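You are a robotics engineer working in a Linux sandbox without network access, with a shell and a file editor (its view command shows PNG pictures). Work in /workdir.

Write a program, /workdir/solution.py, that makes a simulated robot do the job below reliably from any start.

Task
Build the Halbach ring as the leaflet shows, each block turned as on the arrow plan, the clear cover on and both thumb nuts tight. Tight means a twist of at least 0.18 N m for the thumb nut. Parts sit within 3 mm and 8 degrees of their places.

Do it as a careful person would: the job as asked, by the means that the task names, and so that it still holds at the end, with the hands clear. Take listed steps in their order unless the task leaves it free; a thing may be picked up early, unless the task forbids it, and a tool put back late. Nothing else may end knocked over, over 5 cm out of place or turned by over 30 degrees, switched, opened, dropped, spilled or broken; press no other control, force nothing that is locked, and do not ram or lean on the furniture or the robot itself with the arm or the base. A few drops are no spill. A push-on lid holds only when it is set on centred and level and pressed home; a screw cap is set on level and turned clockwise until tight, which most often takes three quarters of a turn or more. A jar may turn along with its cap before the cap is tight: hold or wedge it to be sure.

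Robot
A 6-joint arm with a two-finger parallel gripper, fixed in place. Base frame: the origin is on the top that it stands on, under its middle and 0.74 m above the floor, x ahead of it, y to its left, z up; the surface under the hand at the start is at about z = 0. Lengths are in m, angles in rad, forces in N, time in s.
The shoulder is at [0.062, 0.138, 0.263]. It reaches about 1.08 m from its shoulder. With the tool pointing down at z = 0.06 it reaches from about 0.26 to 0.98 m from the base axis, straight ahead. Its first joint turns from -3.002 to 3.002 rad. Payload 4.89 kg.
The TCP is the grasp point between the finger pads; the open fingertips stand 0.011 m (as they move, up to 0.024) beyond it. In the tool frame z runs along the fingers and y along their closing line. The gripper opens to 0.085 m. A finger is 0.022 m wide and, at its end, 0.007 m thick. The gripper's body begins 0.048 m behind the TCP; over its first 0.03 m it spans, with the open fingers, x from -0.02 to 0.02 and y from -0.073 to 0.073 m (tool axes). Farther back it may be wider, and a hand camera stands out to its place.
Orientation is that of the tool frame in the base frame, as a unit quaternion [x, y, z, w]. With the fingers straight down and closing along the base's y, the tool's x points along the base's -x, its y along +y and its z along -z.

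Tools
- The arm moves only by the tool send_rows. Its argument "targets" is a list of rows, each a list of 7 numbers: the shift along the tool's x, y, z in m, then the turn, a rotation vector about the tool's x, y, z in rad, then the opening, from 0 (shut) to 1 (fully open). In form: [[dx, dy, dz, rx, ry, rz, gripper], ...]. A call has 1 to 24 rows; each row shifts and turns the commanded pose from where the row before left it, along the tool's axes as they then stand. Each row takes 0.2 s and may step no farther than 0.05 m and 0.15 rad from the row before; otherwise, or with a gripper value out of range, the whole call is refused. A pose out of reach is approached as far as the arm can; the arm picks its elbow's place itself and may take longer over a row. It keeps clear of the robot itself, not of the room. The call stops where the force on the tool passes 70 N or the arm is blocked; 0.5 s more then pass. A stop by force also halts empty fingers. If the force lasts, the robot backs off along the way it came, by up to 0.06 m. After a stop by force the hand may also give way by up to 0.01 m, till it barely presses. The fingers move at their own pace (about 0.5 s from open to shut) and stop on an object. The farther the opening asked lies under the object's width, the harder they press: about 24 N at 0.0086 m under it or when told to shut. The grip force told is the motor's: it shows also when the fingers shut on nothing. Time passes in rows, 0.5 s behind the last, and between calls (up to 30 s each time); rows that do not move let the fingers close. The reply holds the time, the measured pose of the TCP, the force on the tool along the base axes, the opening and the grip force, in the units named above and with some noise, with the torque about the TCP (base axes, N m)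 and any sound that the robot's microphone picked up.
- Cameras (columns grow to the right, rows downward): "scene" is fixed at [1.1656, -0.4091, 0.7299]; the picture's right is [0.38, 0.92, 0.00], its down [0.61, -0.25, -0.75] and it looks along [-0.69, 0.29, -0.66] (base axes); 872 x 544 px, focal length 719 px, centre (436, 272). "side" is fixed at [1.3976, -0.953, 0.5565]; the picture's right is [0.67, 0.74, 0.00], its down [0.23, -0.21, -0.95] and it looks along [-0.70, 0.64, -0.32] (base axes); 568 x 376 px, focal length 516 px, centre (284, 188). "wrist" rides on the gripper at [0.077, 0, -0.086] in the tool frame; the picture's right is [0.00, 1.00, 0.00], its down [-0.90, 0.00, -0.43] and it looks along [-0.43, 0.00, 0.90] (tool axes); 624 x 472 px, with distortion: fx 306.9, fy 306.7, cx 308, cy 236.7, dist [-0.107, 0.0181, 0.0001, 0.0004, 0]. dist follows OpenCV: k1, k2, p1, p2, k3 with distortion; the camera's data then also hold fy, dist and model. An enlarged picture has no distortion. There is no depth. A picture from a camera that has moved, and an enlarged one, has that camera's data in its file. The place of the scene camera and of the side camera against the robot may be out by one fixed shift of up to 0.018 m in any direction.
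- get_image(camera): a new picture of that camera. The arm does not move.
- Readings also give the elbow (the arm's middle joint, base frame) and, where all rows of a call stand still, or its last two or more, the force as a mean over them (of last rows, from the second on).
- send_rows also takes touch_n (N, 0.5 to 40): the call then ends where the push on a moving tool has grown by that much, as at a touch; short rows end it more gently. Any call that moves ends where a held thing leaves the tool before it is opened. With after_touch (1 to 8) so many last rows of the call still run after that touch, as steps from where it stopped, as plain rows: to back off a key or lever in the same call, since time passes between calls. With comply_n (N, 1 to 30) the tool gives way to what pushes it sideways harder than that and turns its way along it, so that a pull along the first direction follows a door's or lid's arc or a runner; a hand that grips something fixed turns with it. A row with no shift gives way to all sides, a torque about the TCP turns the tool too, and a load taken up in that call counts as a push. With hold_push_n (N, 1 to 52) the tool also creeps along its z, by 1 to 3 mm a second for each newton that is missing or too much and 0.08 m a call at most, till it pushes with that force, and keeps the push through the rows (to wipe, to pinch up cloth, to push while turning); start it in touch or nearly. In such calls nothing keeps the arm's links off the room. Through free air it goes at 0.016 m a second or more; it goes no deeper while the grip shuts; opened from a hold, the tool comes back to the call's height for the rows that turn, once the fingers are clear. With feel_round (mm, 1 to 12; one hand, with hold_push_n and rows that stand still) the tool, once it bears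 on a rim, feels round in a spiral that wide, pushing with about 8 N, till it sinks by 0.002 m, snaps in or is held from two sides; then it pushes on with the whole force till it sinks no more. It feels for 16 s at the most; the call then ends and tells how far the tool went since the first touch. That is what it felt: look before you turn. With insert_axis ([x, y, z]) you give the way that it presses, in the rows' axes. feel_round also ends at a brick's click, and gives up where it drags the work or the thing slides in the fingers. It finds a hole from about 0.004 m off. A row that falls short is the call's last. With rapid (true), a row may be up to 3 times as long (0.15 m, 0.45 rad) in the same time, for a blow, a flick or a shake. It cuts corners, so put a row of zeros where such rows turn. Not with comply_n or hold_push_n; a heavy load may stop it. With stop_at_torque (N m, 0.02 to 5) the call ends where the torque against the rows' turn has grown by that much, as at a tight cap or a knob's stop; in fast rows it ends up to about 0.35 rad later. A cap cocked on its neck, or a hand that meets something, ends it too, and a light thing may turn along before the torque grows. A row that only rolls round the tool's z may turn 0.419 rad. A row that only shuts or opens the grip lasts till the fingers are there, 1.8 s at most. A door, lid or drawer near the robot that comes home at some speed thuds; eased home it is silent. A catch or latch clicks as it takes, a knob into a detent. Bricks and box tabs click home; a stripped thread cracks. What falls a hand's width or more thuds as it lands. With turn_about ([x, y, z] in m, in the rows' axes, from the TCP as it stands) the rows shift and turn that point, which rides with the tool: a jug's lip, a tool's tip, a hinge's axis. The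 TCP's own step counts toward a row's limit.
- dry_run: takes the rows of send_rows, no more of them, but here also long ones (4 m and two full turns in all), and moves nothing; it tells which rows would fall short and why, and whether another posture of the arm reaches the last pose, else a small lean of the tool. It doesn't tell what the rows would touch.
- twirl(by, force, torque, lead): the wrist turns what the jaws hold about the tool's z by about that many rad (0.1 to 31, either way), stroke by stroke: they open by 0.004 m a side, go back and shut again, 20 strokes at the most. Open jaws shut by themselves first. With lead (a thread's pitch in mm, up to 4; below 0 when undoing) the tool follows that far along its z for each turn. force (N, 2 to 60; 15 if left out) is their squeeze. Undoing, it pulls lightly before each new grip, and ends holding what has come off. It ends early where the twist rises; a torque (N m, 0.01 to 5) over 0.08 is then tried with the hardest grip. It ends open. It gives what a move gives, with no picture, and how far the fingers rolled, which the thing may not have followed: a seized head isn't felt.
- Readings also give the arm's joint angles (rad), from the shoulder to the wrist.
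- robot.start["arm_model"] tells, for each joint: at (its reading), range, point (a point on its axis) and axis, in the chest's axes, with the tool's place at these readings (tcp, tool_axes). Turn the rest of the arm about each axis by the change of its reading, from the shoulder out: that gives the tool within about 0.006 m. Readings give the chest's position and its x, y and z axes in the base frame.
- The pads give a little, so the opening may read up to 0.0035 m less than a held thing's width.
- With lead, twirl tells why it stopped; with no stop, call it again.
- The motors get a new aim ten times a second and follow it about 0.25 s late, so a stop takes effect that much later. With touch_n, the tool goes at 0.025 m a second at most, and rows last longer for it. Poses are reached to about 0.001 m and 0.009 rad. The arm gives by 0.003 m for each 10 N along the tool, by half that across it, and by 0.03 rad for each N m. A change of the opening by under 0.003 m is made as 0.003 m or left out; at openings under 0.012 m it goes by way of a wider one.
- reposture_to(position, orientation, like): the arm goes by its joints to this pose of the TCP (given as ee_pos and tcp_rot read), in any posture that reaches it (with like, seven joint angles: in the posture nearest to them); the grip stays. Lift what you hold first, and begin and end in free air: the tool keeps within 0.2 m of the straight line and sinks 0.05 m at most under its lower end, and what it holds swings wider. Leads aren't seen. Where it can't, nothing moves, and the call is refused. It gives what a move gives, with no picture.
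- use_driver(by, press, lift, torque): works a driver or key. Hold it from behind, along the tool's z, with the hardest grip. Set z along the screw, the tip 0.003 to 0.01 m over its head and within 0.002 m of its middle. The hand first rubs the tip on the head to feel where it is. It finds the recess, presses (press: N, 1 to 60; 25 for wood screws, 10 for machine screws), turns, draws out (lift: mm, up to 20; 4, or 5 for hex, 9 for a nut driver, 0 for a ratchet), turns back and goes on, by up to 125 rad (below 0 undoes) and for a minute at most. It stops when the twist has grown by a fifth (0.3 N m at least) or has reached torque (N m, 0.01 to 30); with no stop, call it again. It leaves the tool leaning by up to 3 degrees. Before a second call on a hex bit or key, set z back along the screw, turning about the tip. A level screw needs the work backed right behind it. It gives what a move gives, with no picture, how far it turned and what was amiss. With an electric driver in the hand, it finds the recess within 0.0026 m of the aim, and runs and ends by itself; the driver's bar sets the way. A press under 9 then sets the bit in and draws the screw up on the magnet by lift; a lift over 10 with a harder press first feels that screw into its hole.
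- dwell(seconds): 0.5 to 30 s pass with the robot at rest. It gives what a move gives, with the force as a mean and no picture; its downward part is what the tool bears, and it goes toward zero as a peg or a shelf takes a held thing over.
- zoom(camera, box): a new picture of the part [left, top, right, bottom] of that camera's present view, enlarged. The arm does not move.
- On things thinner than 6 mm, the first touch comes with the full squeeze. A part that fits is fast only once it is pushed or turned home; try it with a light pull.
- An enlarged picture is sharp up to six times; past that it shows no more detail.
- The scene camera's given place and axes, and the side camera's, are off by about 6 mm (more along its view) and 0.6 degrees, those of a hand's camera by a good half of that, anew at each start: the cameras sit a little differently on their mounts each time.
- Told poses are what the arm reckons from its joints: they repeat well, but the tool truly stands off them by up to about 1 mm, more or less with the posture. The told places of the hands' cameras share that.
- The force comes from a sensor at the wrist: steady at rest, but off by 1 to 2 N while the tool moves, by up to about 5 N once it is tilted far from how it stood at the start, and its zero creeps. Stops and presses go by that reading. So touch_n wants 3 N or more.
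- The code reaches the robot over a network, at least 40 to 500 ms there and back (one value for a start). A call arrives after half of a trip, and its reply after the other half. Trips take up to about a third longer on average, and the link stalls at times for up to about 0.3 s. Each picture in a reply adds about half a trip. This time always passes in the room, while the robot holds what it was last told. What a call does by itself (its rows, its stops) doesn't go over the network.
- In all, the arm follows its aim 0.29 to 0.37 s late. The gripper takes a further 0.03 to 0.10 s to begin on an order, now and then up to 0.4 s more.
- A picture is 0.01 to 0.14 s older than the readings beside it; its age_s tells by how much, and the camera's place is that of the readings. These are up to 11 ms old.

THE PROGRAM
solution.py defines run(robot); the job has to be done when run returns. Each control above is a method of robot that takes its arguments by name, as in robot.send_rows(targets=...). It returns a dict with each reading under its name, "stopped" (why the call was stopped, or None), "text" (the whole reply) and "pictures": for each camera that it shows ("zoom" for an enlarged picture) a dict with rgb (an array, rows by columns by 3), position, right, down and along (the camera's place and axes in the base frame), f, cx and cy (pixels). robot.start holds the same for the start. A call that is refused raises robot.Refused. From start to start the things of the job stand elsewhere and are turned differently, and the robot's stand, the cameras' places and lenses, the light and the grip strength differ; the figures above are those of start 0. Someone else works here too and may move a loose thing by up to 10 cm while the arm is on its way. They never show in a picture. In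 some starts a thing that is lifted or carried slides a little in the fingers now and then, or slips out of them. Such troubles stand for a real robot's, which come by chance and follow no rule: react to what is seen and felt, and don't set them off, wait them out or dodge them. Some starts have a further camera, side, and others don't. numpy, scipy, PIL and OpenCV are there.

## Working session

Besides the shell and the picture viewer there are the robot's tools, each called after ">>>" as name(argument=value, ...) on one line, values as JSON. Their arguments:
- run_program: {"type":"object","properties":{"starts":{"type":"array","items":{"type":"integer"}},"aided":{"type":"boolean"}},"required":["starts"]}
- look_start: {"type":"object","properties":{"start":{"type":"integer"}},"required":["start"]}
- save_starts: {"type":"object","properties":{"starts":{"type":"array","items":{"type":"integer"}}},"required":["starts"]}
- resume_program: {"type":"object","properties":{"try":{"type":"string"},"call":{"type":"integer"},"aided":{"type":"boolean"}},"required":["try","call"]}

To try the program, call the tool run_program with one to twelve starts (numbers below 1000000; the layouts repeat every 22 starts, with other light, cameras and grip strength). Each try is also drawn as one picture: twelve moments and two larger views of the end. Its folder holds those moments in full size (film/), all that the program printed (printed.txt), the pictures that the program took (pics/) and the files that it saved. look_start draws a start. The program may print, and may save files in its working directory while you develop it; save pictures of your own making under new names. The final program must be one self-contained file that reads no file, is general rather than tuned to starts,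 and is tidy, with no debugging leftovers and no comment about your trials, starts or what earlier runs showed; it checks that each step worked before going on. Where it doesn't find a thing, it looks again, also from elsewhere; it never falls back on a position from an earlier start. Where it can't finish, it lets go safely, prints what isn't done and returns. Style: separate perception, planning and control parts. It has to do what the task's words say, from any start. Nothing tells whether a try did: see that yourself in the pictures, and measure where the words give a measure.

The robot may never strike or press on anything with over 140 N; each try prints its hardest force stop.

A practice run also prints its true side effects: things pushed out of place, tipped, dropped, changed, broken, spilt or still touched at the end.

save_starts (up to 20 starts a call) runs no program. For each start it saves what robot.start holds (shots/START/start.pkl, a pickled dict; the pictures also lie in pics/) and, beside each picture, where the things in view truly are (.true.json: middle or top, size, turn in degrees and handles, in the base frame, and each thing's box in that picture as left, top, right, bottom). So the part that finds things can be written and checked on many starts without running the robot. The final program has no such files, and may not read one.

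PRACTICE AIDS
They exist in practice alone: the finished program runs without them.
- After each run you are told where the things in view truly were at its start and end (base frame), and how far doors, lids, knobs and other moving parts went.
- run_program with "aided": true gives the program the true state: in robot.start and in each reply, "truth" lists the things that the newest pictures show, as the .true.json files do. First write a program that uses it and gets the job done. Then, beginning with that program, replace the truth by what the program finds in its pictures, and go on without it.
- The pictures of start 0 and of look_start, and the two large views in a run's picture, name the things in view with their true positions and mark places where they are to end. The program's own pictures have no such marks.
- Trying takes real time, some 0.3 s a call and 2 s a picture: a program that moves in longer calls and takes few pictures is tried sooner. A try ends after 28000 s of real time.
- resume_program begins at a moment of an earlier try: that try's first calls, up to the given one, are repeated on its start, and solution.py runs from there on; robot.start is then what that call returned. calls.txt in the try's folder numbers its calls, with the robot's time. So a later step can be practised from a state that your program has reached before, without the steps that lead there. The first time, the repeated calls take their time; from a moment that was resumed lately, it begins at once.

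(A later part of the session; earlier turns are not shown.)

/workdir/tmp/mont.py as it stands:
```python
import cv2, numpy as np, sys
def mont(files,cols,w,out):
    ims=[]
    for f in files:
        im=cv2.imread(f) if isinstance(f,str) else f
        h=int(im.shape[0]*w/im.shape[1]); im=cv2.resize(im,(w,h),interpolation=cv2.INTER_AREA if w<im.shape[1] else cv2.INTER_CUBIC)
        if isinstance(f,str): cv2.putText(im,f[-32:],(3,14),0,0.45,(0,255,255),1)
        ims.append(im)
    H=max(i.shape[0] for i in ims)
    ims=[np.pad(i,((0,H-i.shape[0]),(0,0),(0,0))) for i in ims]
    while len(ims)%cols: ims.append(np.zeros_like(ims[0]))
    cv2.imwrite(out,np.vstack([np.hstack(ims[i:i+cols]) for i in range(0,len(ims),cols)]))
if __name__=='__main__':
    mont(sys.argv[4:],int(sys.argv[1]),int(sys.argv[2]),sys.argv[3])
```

>>> run_program(starts=[13])

```text
start 13: the program crashed; ended at 2 s after 15 calls; force stops 0; side effects: none; picture: runs/003_start13/film.png
truly, at the start (base frame, m): ring base middle [0.433, -0.252, 0.029], turned 31.0 degrees; arrow block middle [0.544, -0.117, 0.016], turned 14.0 degrees; arrow block middle [0.241, -0.044, 0.016], turned 81.0 degrees; arrow block middle [0.516, -0.068, 0.016], turned -90.0 degrees; arrow block middle [0.497, 0.056, 0.016], turned -75.0 degrees; arrow block middle [0.335, 0.035, 0.016], turned 118.0 degrees; arrow block middle [0.36, 0.083, 0.016], turned -67.0 degrees; arrow block middle [0.574, -0.038, 0.016], turned -75.0 degrees; arrow block middle [0.248, -0.107, 0.016], turned 95.0 degrees; clear cover middle [0.758, -0.408, 0.014], turned -57.0 degrees; thumb nut middle [0.508, -0.414, 0.008], turned -105.0 degrees; thumb nut middle [0.68, -0.135, 0.008], turned 125.0 degrees
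truly, at the end (base frame, m): ring base middle [0.433, -0.252, 0.029], turned 31.0 degrees; arrow block middle [0.544, -0.117, 0.016], turned 14.0 degrees; arrow block middle [0.241, -0.044, 0.016], turned 81.0 degrees; arrow block middle [0.516, -0.068, 0.016], turned -90.0 degrees; arrow block middle [0.497, 0.056, 0.016], turned -75.0 degrees; arrow block middle [0.335, 0.035, 0.016], turned 118.0 degrees; arrow block middle [0.36, 0.083, 0.016], turned -67.0 degrees; arrow block middle [0.574, -0.038, 0.016], turned -75.0 degrees; arrow block middle [0.248, -0.107, 0.016], turned 95.0 degrees; clear cover middle [0.758, -0.408, 0.014], turned -57.0 degrees; thumb nut middle [0.508, -0.414, 0.008], turned -105.0 degrees; thumb nut middle [0.68, -0.135, 0.008], turned 125.0 degrees
'rgb': (544, 872, 3)}
{'position': array([ 0.5981, -0.9983,  0.7632]), 'right': array([0.9972, 0.0743, 0.    ]), 'down': array([ 0.0471, -0.6313, -0.7741]), 'along': array([-0.0575,  0.772 , -0.633 ]), 'f': 2710.3, 'cx': -176.9, 'cy': -391.7, 'age_s': 0.14, 'rgb': (544, 872, 3)}
{'position': array([ 0.5981, -0.9983,  0.7632]), 'right': array([0.9972, 0.0743, 0.    ]), 'down': array([ 0.0471, -0.6313, -0.7741]), 'along': array([-0.0575,  0.772 , -0.633 ]), 'f': 6775.6, 'cx': 762.4, 'cy': -1251.2, 'age_s': 0.117, 'rgb': (544, 872, 3)}
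dict_keys(['stopped', 'text', '9.07 times; it has an f, cx and cy of its own', 'pictures'])
9.07 times; it has an f, cx and cy of its own
dict_keys(['stopped', 'text', 't', 'ee_pos', 'tcp_rot', 'ft_force', 'ft_torque', 'finger_gap', 'grasp_force', 'joint angles', 'elbow', 'chest position', 'chest axes', 'pictures', 'arm_model'])
['Refused', 'start']
dict_keys(['stopped', 'text', 't', 'ee_pos', 'tcp_rot', 'ft_force', 'ft_torque', 'finger_gap', 'grasp_force', 'joint angles', 'elbow', "joints allow a turn about the tool's z of", 'chest position', 'chest axes', 'pictures']) dict_keys([])
t: 2.1
ee_pos: [0.3477, -0.3949, 0.3201]
tcp_rot: [0.0, 1.0, 0.0, 0.0]
ft_force: [-1.0, -0.1, -1.1]
ft_torque: [0.02, -0.16, 0.0]
finger_gap: 0.0853
grasp_force: 0.0
joint angles: [-1.218, -0.003, 0.0, 1.901, 1.899, 1.571, -1.22]
elbow: [0.0661, 0.0038, 0.6882]
joints allow a turn about the tool's z of: [4.189, -1.745]
chest position: [-0.0001, -0.0001, 0.263]
chest axes: [[1.0, 0.0, 0.0], [0.0, 1.0, 0.0], [0.0, 0.0, 1.0]]
dict_keys(['stopped', 'text', 'taken', 'pictures']) dict_keys(['wrist'])
taken
{'position': array([ 0.271 , -0.396 ,  0.4059]), 'right': array([-1.4e-03,  1.0e+00,  2.0e-04]), 'down': array([0.9025, 0.0012, 0.4308]), 'along': array([ 4.308e-01,  8.000e-04, -9.025e-01]), 'f': 701.0, 'cx': 331.5, 'cy': 323.7, 'age_s': 0.124, 'rgb': (471, 624, 3)}
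Traceback (most recent call last):
  File "solution.py", line 17, in run
    r=robot.dry_run(targets=[[0,0,-0.02,0,0,0,1],[0,0,-2,0,0,0,1]])
Refused: -2 is not a number from -1.5 to 1.5
```

```bash
cd /workdir; ls runs/003_start13/pics; cat runs/003_start13/calls.txt; python3 tmp/mont.py 2 872 tmp/m1.png runs/003_start13/pics/00{1,2,3,4,5,6}_zoom.png;  python3 tmp/mont.py 2 872 tmp/m2.png runs/003_start13/pics/0{07,08,09,10,11}_zoom.png runs/003_start13/pics/*_wrist.png
```

```text
000_scene.json
000_scene.png
000_side.json
000_side.png
000_wrist.json
000_wrist.png
001_zoom.json
001_zoom.png
002_zoom.json
002_zoom.png
003_zoom.json
003_zoom.png
004_zoom.json
004_zoom.png
005_zoom.json
005_zoom.png
006_zoom.json
006_zoom.png
007_zoom.json
007_zoom.png
008_zoom.json
008_zoom.png
009_zoom.json
009_zoom.png
010_zoom.json
010_zoom.png
011_zoom.json
011_zoom.png
013_wrist.json
013_wrist.png
014_zoom.json
014_zoom.png
1 0.1 s zoom
2 0.2 s zoom
3 0.3 s zoom
4 0.4 s zoom
5 0.5 s zoom
6 0.6 s zoom
7 0.7 s zoom
8 0.8 s zoom
9 0.9 s zoom
10 1.1 s zoom
11 1.2 s zoom
12 2.1 s send_rows
13 2.2 s get_image
14 2.3 s zoom
```

View /workdir/tmp/m1.png

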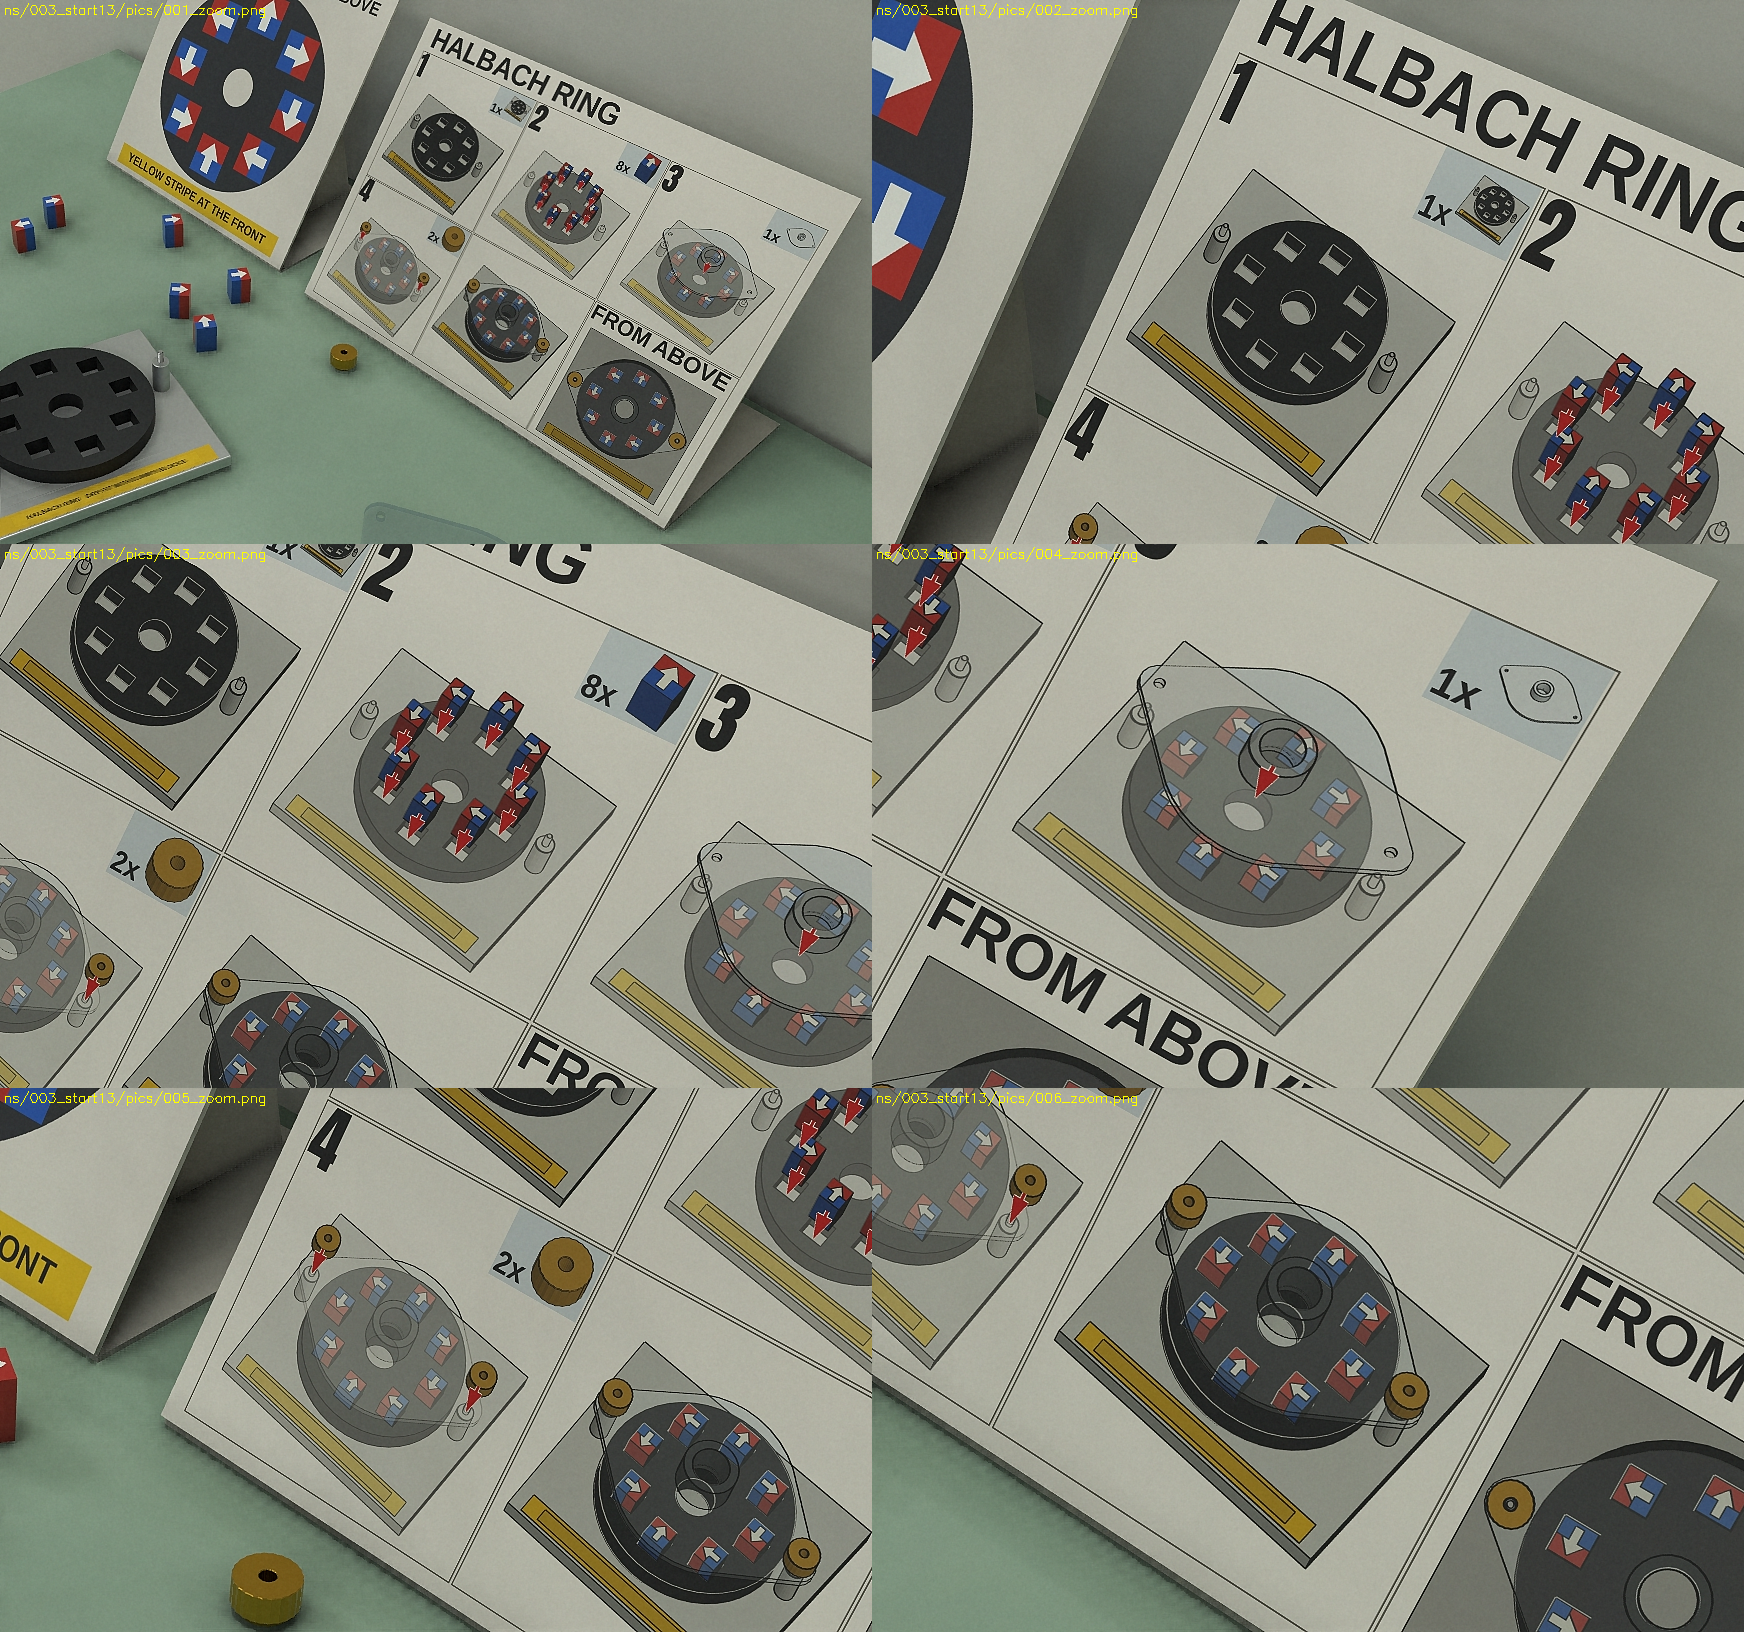

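View /workdir/tmp/m2.png

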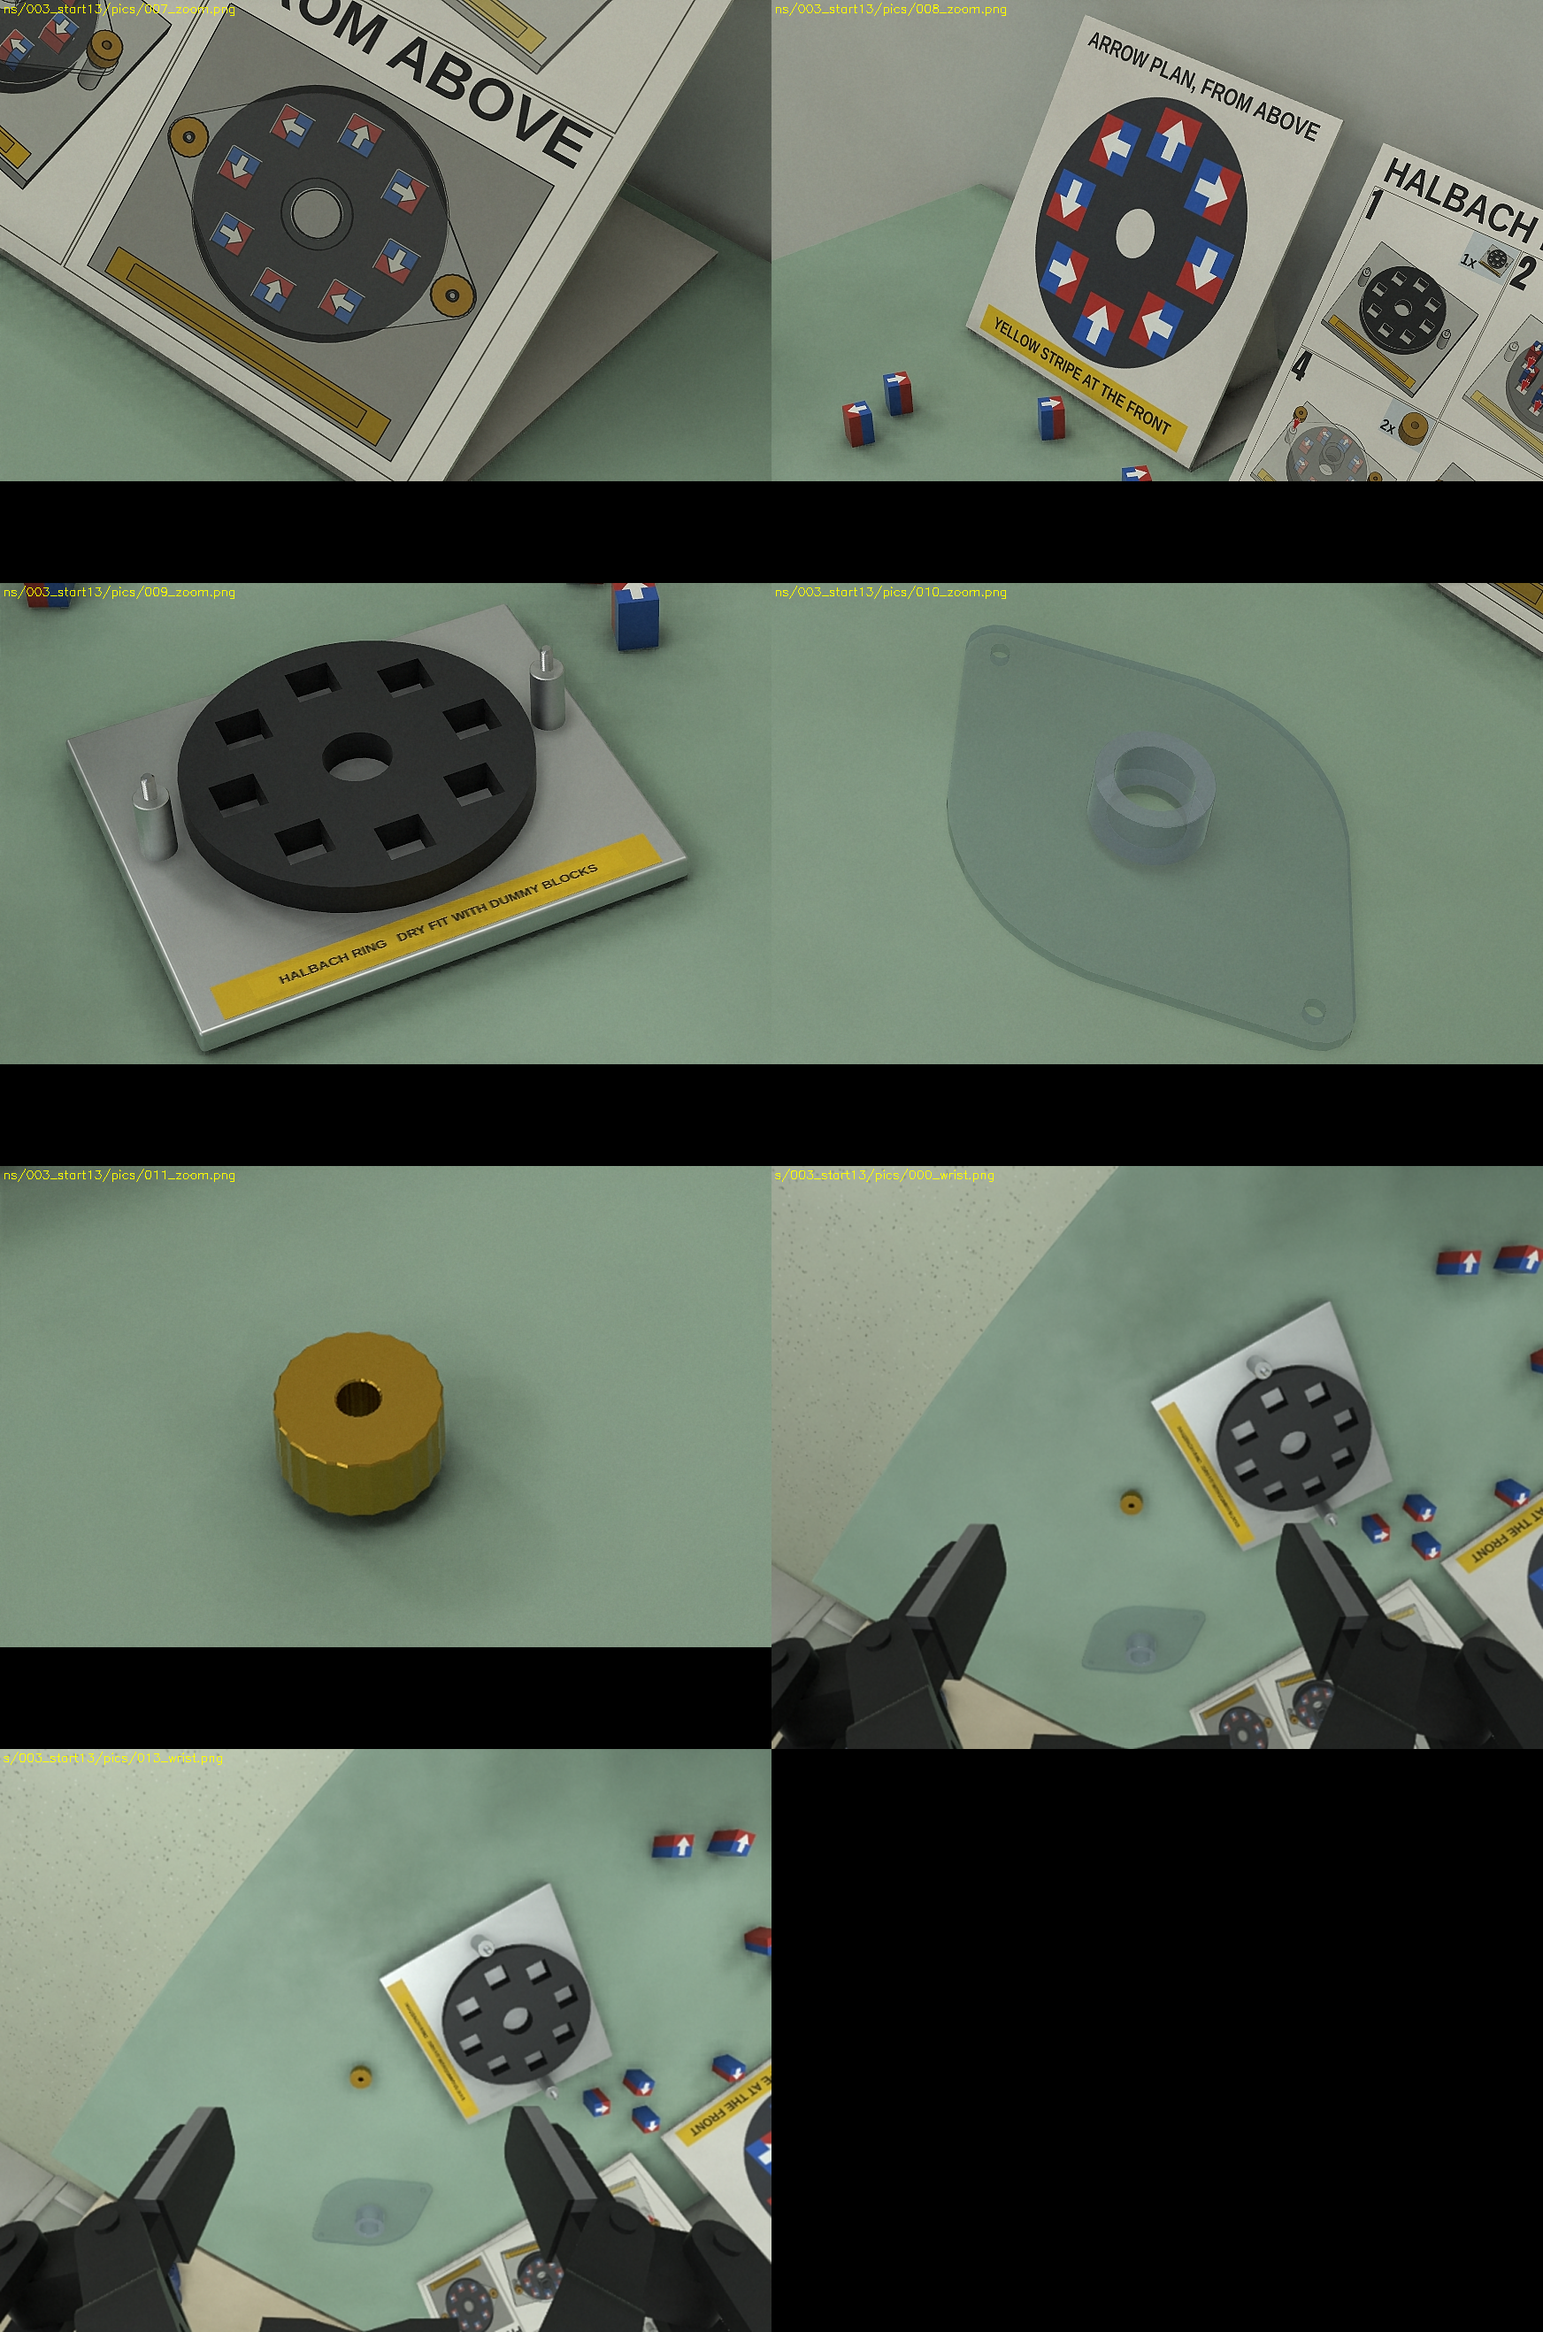

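```bash
cd /workdir; mkdir -p dev; cat > dev/lib0.py <<'E'
import numpy as np, pickle, os
from scipy.spatial.transform import Rotation as Rot
def down(yaw, lean=0):
    # tool x points along yaw
    c,s=np.cos(yaw),np.sin(yaw)
    R=np.array([[c,s,0],[s,-c,0],[0,0,-1.]])
    return R@Rot.from_rotvec([0,lean,0]).as_matrix()
class A:
    def __init__(s,robot):
        s.r=robot; s.upd(robot.start); s.g=min(1,s.last['finger_gap']/0.085); s.shots=[]
    def upd(s,r):
        s.last=r; s.p=np.array(r['ee_pos']); s.R=Rot.from_quat(r['tcp_rot']).as_matrix(); s.q=np.array(r['joint angles']); return r
    def rows(s,p,R,g,step=0.04,turn=0.14,rv=None):
        if rv is None: rv=Rot.from_matrix(R@s.R.T).as_rotvec()
        n=int(max(1,np.ceil(np.linalg.norm(p-s.p)/step),np.ceil(np.linalg.norm(rv)/turn)))
        out=[]
        for i in range(n):
            Ri=Rot.from_rotvec(rv*i/n).as_matrix()@s.R
            out.append([*(Ri.T@(p-s.p)/n),*(Ri.T@rv/n),g])
        return [[float(x) for x in r] for r in out]
    def move(s,p,R=None,g=None,step=0.04,rv=None,**kw):
        p=np.array(p,float); R=s.R if R is None else R
        if g is not None: s.g=g
        rows=s.rows(p,R,s.g,step,rv=rv)
        for i in range(0,len(rows),24):
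            r=s.upd(s.r.send_rows(targets=rows[i:i+24],**kw))
            if r['stopped']: print('STOP',r['stopped']); break
        print('move err',np.round((s.p-p)*1000,2),np.round(Rot.from_matrix(R@s.R.T).as_rotvec(),4),s.q,r['ft_force'],r['finger_gap'])
        return r
    def yaw(s): return np.arctan2(s.R[1,0],s.R[0,0])
    def goto(s,p,yaw,g=None,**kw):
        d=(yaw-s.yaw()+np.pi)%(2*np.pi)-np.pi
        q7=s.q[6]-d
        if abs(q7)>2.9: d-=np.sign(d)*2*np.pi
        if abs(d)>2: 
            s.move((s.p+p)/2,down(s.yaw()+d/2),g,**kw)
        return s.move(p,down(yaw),g,**kw)
    def grip(s,g):
        s.g=g; r=s.upd(s.r.send_rows(targets=[[0,0,0,0,0,0,g]])); print('grip',r['finger_gap'],r['grasp_force'],r['ft_force']); return r
    def shot(s,tag,pts=None,box=None):
        if pts is not None:
            c=s.p+s.R@[0.077,0,-0.086]; M=np.array([[0,1,0],[-.9025,0,-.4308],[-.4308,0,.9025]])@s.R.T
            X=(np.array(pts)-c)@M.T; x=X[:,:2]/X[:,2:]; r2=(x**2).sum(1,keepdims=True); x=x*(1-.107*r2+.0181*r2**2)*306.9+[308,236.7]
            box=[int(max(0,x[:,0].min())),int(max(0,x[:,1].min())),int(min(624,x[:,0].max())),int(min(472,x[:,1].max()))]
        if box is None: r=s.r.get_image(camera='wrist'); pic=r['pictures']['wrist']
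        else: r=s.r.zoom(camera='wrist',box=box); pic=r['pictures']['zoom']
        s.shots.append(dict(tag=tag,pic=pic,p=s.p.copy(),R=s.R.copy(),q=s.q.copy(),box=box,truth=r.get('truth'),gap=s.last['finger_gap']))
        return pic
    def save(s,name): pickle.dump(s.shots,open(name,'wb'))
def ring(c,r,z=None):
    a=np.linspace(0,6.28,16); return np.c_[c[0]+r*np.cos(a),c[1]+r*np.sin(a),np.full(16,c[2] if z is None else z)]
E
cat > solution.py <<'E'
import sys,os; sys.path.insert(0,'/workdir/dev')
print(os.getcwd(), os.listdir('.'))
from lib0 import *
def run(robot):
    a=A(robot); T=robot.start['truth']; print(type(T), str(T)[:400])
    if isinstance(T,dict): T=T['things']
    get=lambda n:[t for t in T if t['name']==n]
    b=np.array(get('ring base')[0]['centre']); by=np.radians(get('ring base')[0]['yaw'])
    a.goto(np.r_[b[:2],0.25],np.pi)
    a.shot('base_hi')
    for k,y in enumerate([np.pi,np.pi*1.5,0.2,np.pi/2]):
        a.goto(np.r_[b[:2]-0.02*np.array([np.cos(y),np.sin(y)]),0.15],y)
        a.shot(f'base{k}',ring(b,0.115))
    a.shot('base_full')
    a.shot('base_close',ring(b+[0.05*np.cos(by+.39),0.05*np.sin(by+.39),0],0.03,0.025))
    for n,i,r in [('arrow block',0,.03),('thumb nut',0,.03),('clear cover',0,.12)]:
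        c=np.array(get(n)[i]['centre']); y=np.radians(get(n)[i]['yaw'])
        y0=np.arctan2(c[1],c[0])+np.pi
        a.goto(np.r_[a.p[:2],0.15],a.yaw())
        for k,yy in enumerate([y0,y0-np.pi/2]):
            a.goto(np.r_[c[:2]-0.02*np.array([np.cos(yy),np.sin(yy)]),0.15 if r>.1 else 0.1],yy)
            a.shot(n+str(k),ring(c,r))
    a.shot('fingers',box=[150,240,470,470])
    a.save('shots.pkl')
    for rows in ([[0,0,-0.02,0,0,0,1],[0,0,-1.4,0,0,0,1]],[[0.1,0,0,0,0,0,1]],[[0,0,0,0,0,3.,1],[0,0,0,0,0,3.,1]]):
        r=robot.dry_run(targets=rows); print(r.keys()); print(r['text'])
    r=robot.dwell(seconds=0.5); print(r['text'])
E
```

```text
(no output)
```

>>> run_program(starts=[13], aided=true)

```text
start 13: the program ran to its end; ended at 41 s after 33 calls; force stops 0; side effects: none; picture: runs/004_start13/film.png
truly, at the start (base frame, m): ring base middle [0.433, -0.252, 0.029], turned 31.0 degrees; arrow block middle [0.544, -0.117, 0.016], turned 14.0 degrees; arrow block middle [0.241, -0.044, 0.016], turned 81.0 degrees; arrow block middle [0.516, -0.068, 0.016], turned -90.0 degrees; arrow block middle [0.497, 0.056, 0.016], turned -75.0 degrees; arrow block middle [0.335, 0.035, 0.016], turned 118.0 degrees; arrow block middle [0.36, 0.083, 0.016], turned -67.0 degrees; arrow block middle [0.574, -0.038, 0.016], turned -75.0 degrees; arrow block middle [0.248, -0.107, 0.016], turned 95.0 degrees; clear cover middle [0.758, -0.408, 0.014], turned -57.0 degrees; thumb nut middle [0.508, -0.414, 0.008], turned -105.0 degrees; thumb nut middle [0.68, -0.135, 0.008], turned 125.0 degrees
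truly, at the end (base frame, m): ring base middle [0.433, -0.252, 0.029], turned 31.0 degrees; arrow block middle [0.544, -0.117, 0.016], turned 14.0 degrees; arrow block middle [0.241, -0.044, 0.016], turned 81.0 degrees; arrow block middle [0.516, -0.068, 0.016], turned -90.0 degrees; arrow block middle [0.497, 0.056, 0.016], turned -75.0 degrees; arrow block middle [0.335, 0.035, 0.016], turned 118.0 degrees; arrow block middle [0.36, 0.083, 0.016], turned -67.0 degrees; arrow block middle [0.574, -0.038, 0.016], turned -75.0 degrees; arrow block middle [0.248, -0.107, 0.016], turned 95.0 degrees; clear cover middle [0.758, -0.408, 0.014], turned -57.0 degrees; thumb nut middle [0.508, -0.414, 0.008], turned -105.0 degrees; thumb nut middle [0.68, -0.135, 0.008], turned 125.0 degrees; leaflet middle [0.858, -0.111, 0.133], turned -45.0 degrees
-0.11 -0.7 ] [ 0.0026  0.0012 -0.002 ] [-0.904  0.133  0.     2.286  2.423  1.573 -0.222] [-0.7, 0.1, -0.7] 0.0853
move err [-0.3   0.47  0.9 ] [-0.0002  0.002   0.0017] [-0.941  0.124  0.     2.286  2.41   1.569  2.002] [-0.4, 0.0, 0.3] 0.0853
move err [ 0.2 -0.1 -0.2] [-0.0014 -0.0014 -0.0028] [-0.923  0.183  0.     2.217  2.396  1.571  0.644] [-0.7, 0.5, -0.1] 0.0853
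move err [-0.1  0.2 -0.4] [-0.0014 -0.0014 -0.    ] [-0.923  0.183  0.     2.217  2.398  1.571  0.644] [-0.6, 0.5, 0.3] 0.0853
move err [ 0.75 -0.49 -0.3 ] [ 0.0024  0.0038 -0.0014] [-0.497  0.398  0.     2.098  2.499  1.571 -0.286] [-0.6, -0.3, 0.3] 0.0853
move err [-0.19 -0.05 -0.5 ] [-0.0003 -0.0028  0.0007] [-0.55   0.365  0.     2.154  2.517  1.573  1.234] [-0.8, 0.3, 0.3] 0.0853
move err [ 0.1 -0.2  0.4] [ 0.0028 -0.0003 -0.0016] [-0.55   0.257  0.     2.115  2.374  1.573  1.232] [-0.9, 0.0, -0.7] 0.0853
move err [-2.    0.33 -1.2 ] [-0.007  -0.0018  0.0059] [-0.962  0.588  0.     1.761  2.344  1.567 -0.274] [-1.0, 0.8, -0.3] 0.0853
move err [0.73 0.   0.1 ] [ 0.001   0.0071 -0.0018] [-1.     0.555  0.     1.819  2.377  1.566  1.253] [-0.3, -0.4, 0.8] 0.0853
move err [-0.3  0.  -1.3] [ 0.0017 -0.0036  0.    ] [-0.998  0.476  0.     1.784  2.26   1.574  1.255] [-0.7, 0.1, -0.1] 0.0853
move err [0.19 0.38 0.  ] [ 0.0015 -0.0024 -0.0009] [-0.689  0.946  0.     0.935  1.88   1.574 -0.197] [-0.9, -0.3, -0.3] 0.0853
move err [ 0.18 -0.39  0.2 ] [-0.0017 -0.001   0.0047] [-0.721  0.895  0.     1.031  1.925  1.573  1.349] [-0.7, 0.1, 0.2] 0.0853
dict_keys(['stopped', 'text', 'would fall short', 'truth', 'pictures'])
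would fall short: row 2 (row 2: joint 3 at its end (1 is at the shoulder); short by 1.121 m and 0.0 rad; no clear posture reaches the last pose from here)
dict_keys(['stopped', 'text', 'every row is in reach', 'truth', 'pictures'])
every row is in reach
dict_keys(['stopped', 'text', 'would fall short', 'truth', 'pictures'])
would fall short: row 1, 2 (row 1: joint 6 at its end (1 is at the shoulder); short by 0.001 m and 1.292 rad; another posture of the arm reaches the last pose)
t: 41.2
ee_pos: [0.7486, -0.426, 0.1501]
tcp_rot: [0.859, 0.511, -0.001, -0.002]
ft_force: [-0.7, 0.1, 0.2]
mean force: [-0.75, 0.14, 0.28]
ft_torque: [-0.02, -0.1, 0.0]
finger_gap: 0.0853
grasp_force: 0.0
joint angles: [-0.721, 0.895, 0.0, 1.031, 1.923, 1.573, 1.347]
elbow: [0.314, -0.2129, 0.5289]
chest position: [-0.0001, -0.0001, 0.263]
chest axes: [[1.0, 0.0, 0.0], [0.0, 1.0, 0.0], [0.0, 0.0, 1.0]]
```

View /workdir/tmp/m1.png

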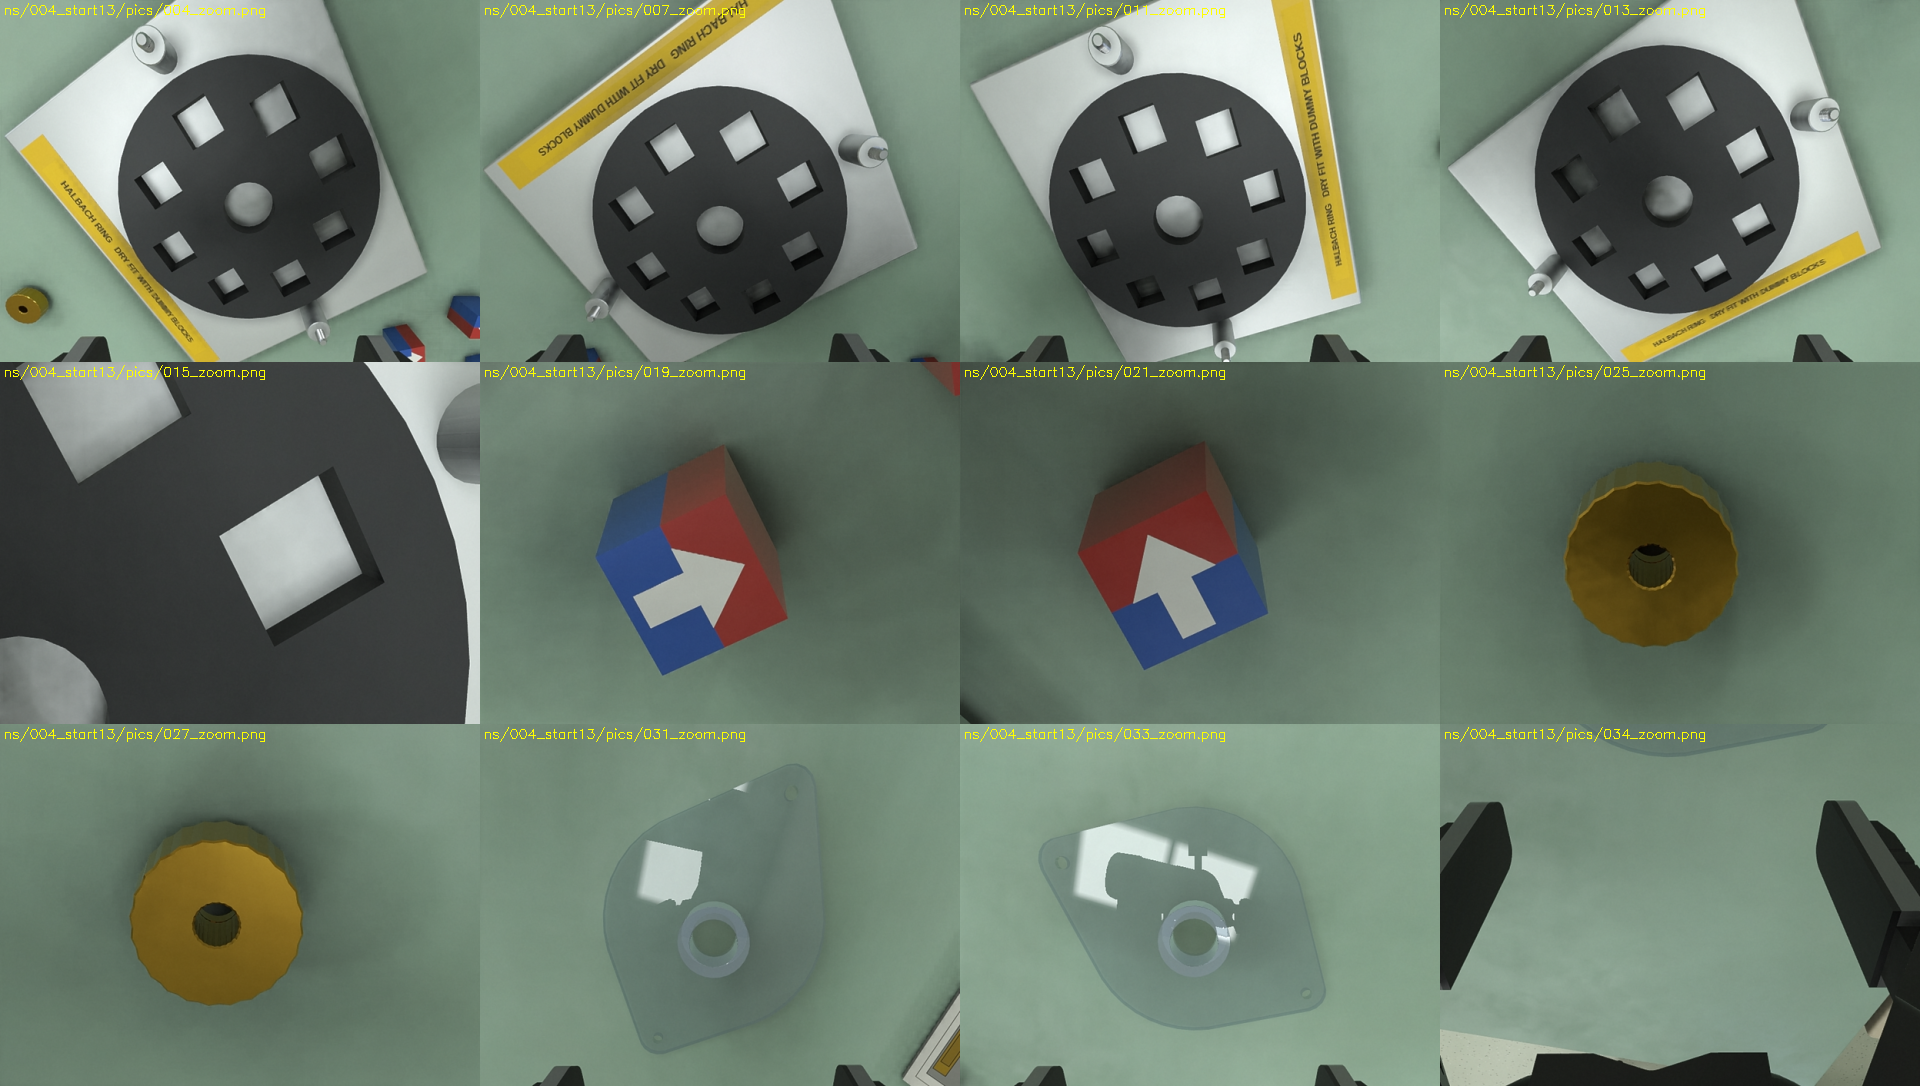

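```bash
cd /workdir; cat > dev/geo0.py <<'E'
import numpy as np, cv2, pickle
from scipy.spatial.transform import Rotation as Rot
from scipy.optimize import least_squares
from scipy.ndimage import map_coordinates
def proj(s,X,he=np.zeros(6)):
    p=s['pic']; M=np.array([p['right'],p['down'],p['along']]); U,_,V=np.linalg.svd(M); M=U@V
    c=np.array(p['position'])+s['R']@he[:3]; M=Rot.from_rotvec(he[3:]).as_matrix()@M
    Y=(X-c)@M.T; return Y[:,:2]/Y[:,2:]*p['f']+[p['cx']-.5,p['cy']-.5]
def place(X,x,y,a,z=0):
    c,s=np.cos(a),np.sin(a); return X@np.array([[c,s,0],[-s,c,0],[0,0,1]])+[x,y,z]
def rect(s,pose,z,half,res,he=np.zeros(6)):
    g=np.arange(-half,half,res); u,v=np.meshgrid(g,-g); X=place(np.c_[u.ravel(),v.ravel(),np.full(u.size,z)],*pose)
    px=proj(s,X,he).reshape(len(g),len(g),2).astype(np.float32)
    return cv2.remap(s['pic']['rgb'],px[...,0],px[...,1],cv2.INTER_LINEAR)[...,::-1].copy()
def circ(r,z,c=(0,0),n=40):
    a=np.linspace(0,2*np.pi,n,endpoint=False); return np.c_[c[0]+r*np.cos(a),c[1]+r*np.sin(a),np.full(n,z)], np.c_[-np.sin(a),np.cos(a),0*a]
def poly(P,z,n=5):
    P=np.array(P,float); X=[];T=[]
    for a,b in zip(P,np.roll(P,-1,0)):
        for t in (np.arange(n)+1)/(n+1): X.append([*(a+(b-a)*t),z]); T.append([*((b-a)/np.linalg.norm(b-a)),0])
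    return np.array(X),np.array(T)
def sq(c,hx,hy,z,n=5): return poly(np.array([[-hx,-hy],[hx,-hy],[hx,hy],[-hx,hy]])+c,z,n)
def fit(shots,model,x0,ranges,he_idx=None,prior=None,thr=2):
    x=np.array(x0,float)
    he=lambda x: x[he_idx] if he_idx is not None else np.zeros(6)
    for rg in ranges:
        obs=[]
        for k,s in enumerate(shots):
            X,T=model(x,k); u=proj(s,X,he(x)); t=proj(s,X+T*1e-4,he(x))-u; t/=np.linalg.norm(t,axis=1,keepdims=True); n=np.c_[-t[:,1],t[:,0]]
            d=np.arange(-rg-1,rg+1.01,.5); im=cv2.GaussianBlur(s['pic']['rgb'].astype(np.float32),(0,0),.8)
            pr=0
            for o in (-2,0,2):
                P=(u[:,None]+d[None,:,None]*n[:,None]+o*t[:,None]).astype(np.float32); pr=pr+cv2.remap(im,P[...,0],P[...,1],cv2.INTER_CUBIC)/3
            g=np.linalg.norm(pr[:,2:]-pr[:,:-2],axis=2); dd=d[1:-1]
            i=np.clip((np.sqrt(g)*np.exp(-.5*(dd/rg)**2)).argmax(1),1,len(dd)-2); j=np.arange(len(u))
            a,b,c=g[j,i-1],g[j,i],g[j,i+1]; off=dd[i]+.25*(a-c)/np.minimum(a-2*b+c,-1e-6)
            H,W=im.shape[:2]; ok=(b>thr)&(b>=a)&(b>=c)&(u[:,0]>rg)&(u[:,0]<W-rg)&(u[:,1]>rg)&(u[:,1]<H-rg)
            obs.append((ok,n,u+off[:,None]*n))
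        def res(x):
            r=[(((proj(s,model(x,k)[0],he(x))-o[2])*o[1]).sum(1))[o[0]] for k,(s,o) in enumerate(zip(shots,obs))]
            if prior is not None: r.append(prior(x))
            return np.concatenate(r)
        sol=least_squares(res,x,loss='cauchy',f_scale=max(.3,rg/6),x_scale=1e-3); x=sol.x
    r=res(x); print('n',len(r),'med',np.median(abs(r)),'inl',(abs(r)<.7).mean())
    return x
def draw(s,X,he=np.zeros(6)):
    im=s['pic']['rgb'][...,::-1].copy()
    for u in proj(s,X,he): cv2.circle(im,(int(u[0]*16),int(u[1]*16)),16,(0,0,255),-1,cv2.LINE_AA,4)
    return im
E
cat > tmp/g1.py <<'E'
import sys; sys.path+=['/workdir/dev','/workdir/tmp']
from geo0 import *; from mont import mont
S=pickle.load(open('runs/004_start13/shots.pkl','rb')); D={s['tag']:s for s in S}
for s in S:
    p=s['pic']; M=np.array([p['right'],p['down'],p['along']])
    print(s['tag'],s['box'],p['f'],p['cx'],p['cy'],p['rgb'].shape,np.round(s['R'].T@(p['position']-s['p']),4),np.round(Rot.from_matrix(M@s['R']).as_rotvec(),4))
ims=[rect(D[f'base{k}'],(.433,-.252,np.radians(31)),0.026,0.125,0.0005) for k in range(4)]
mont([ims[0],ims[1],np.mean(ims,0).astype(np.uint8)],3,500,'tmp/m1.png')
E
python3 tmp/g1.py
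```

```text
base_hi None 306.9 308.0 236.7 (472, 624, 3) [ 0.0767 -0.0012 -0.0856] [ 0.3509  0.3484 -1.5414]
base0 [142, 0, 470, 312] 425.0 315.6 362.6 (471, 624, 3) [ 0.0771 -0.0013 -0.0852] [ 0.3492  0.3505 -1.541 ]
base1 [145, 0, 473, 314] 422.9 310.6 360.4 (471, 624, 3) [ 0.078  -0.     -0.0853] [ 0.3496  0.3499 -1.5417]
base2 [145, 0, 472, 313] 424.2 311.5 361.5 (471, 624, 3) [ 0.0768  0.0011 -0.0855] [ 0.3493  0.3498 -1.5405]
base3 [143, 0, 469, 313] 423.8 315.5 361.4 (471, 624, 3) [ 0.0757 -0.     -0.0856] [ 0.3489  0.3487 -1.5413]
base_full None 306.9 308.0 236.7 (472, 624, 3) [ 0.0758 -0.0001 -0.0855] [ 0.349   0.3487 -1.5414]
base_close [308, 72, 398, 166] 1437.8 92.4 804.3 (471, 624, 3) [ 0.0758 -0.0001 -0.0855] [ 0.3491  0.3488 -1.5418]
arrow block0 [257, 144, 359, 242] 1455.8 311.9 445.8 (471, 624, 3) [ 0.0764 -0.0009 -0.0856] [ 0.3485  0.3469 -1.5433]
arrow block1 [257, 146, 359, 245] 1443.3 312.1 432.1 (471, 624, 3) [ 0.0758  0.0002 -0.0858] [ 0.3506  0.3474 -1.5424]
thumb nut0 [260, 148, 358, 243] 1504.9 307.0 440.2 (471, 624, 3) [ 0.0762 -0.001  -0.0855] [ 0.351   0.3493 -1.5407]
thumb nut1 [257, 145, 354, 240] 1501.9 324.5 454.8 (471, 624, 3) [ 0.0758  0.0009 -0.0857] [ 0.3474  0.3501 -1.5422]
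clear cover0 [148, 0, 469, 307] 432.7 311.4 368.2 (471, 624, 3) [ 0.0762 -0.0008 -0.0857] [ 0.3485  0.3492 -1.5409]
clear cover1 [146, 0, 468, 307] 432.4 313.9 368.3 (471, 624, 3) [ 0.0761  0.0004 -0.0855] [ 0.3493  0.3502 -1.5423]
fingers [150, 240, 470, 470] 544.2 308.2 4.9 (471, 624, 3) [ 0.076   0.0004 -0.0855] [ 0.3493  0.3503 -1.542 ]
```

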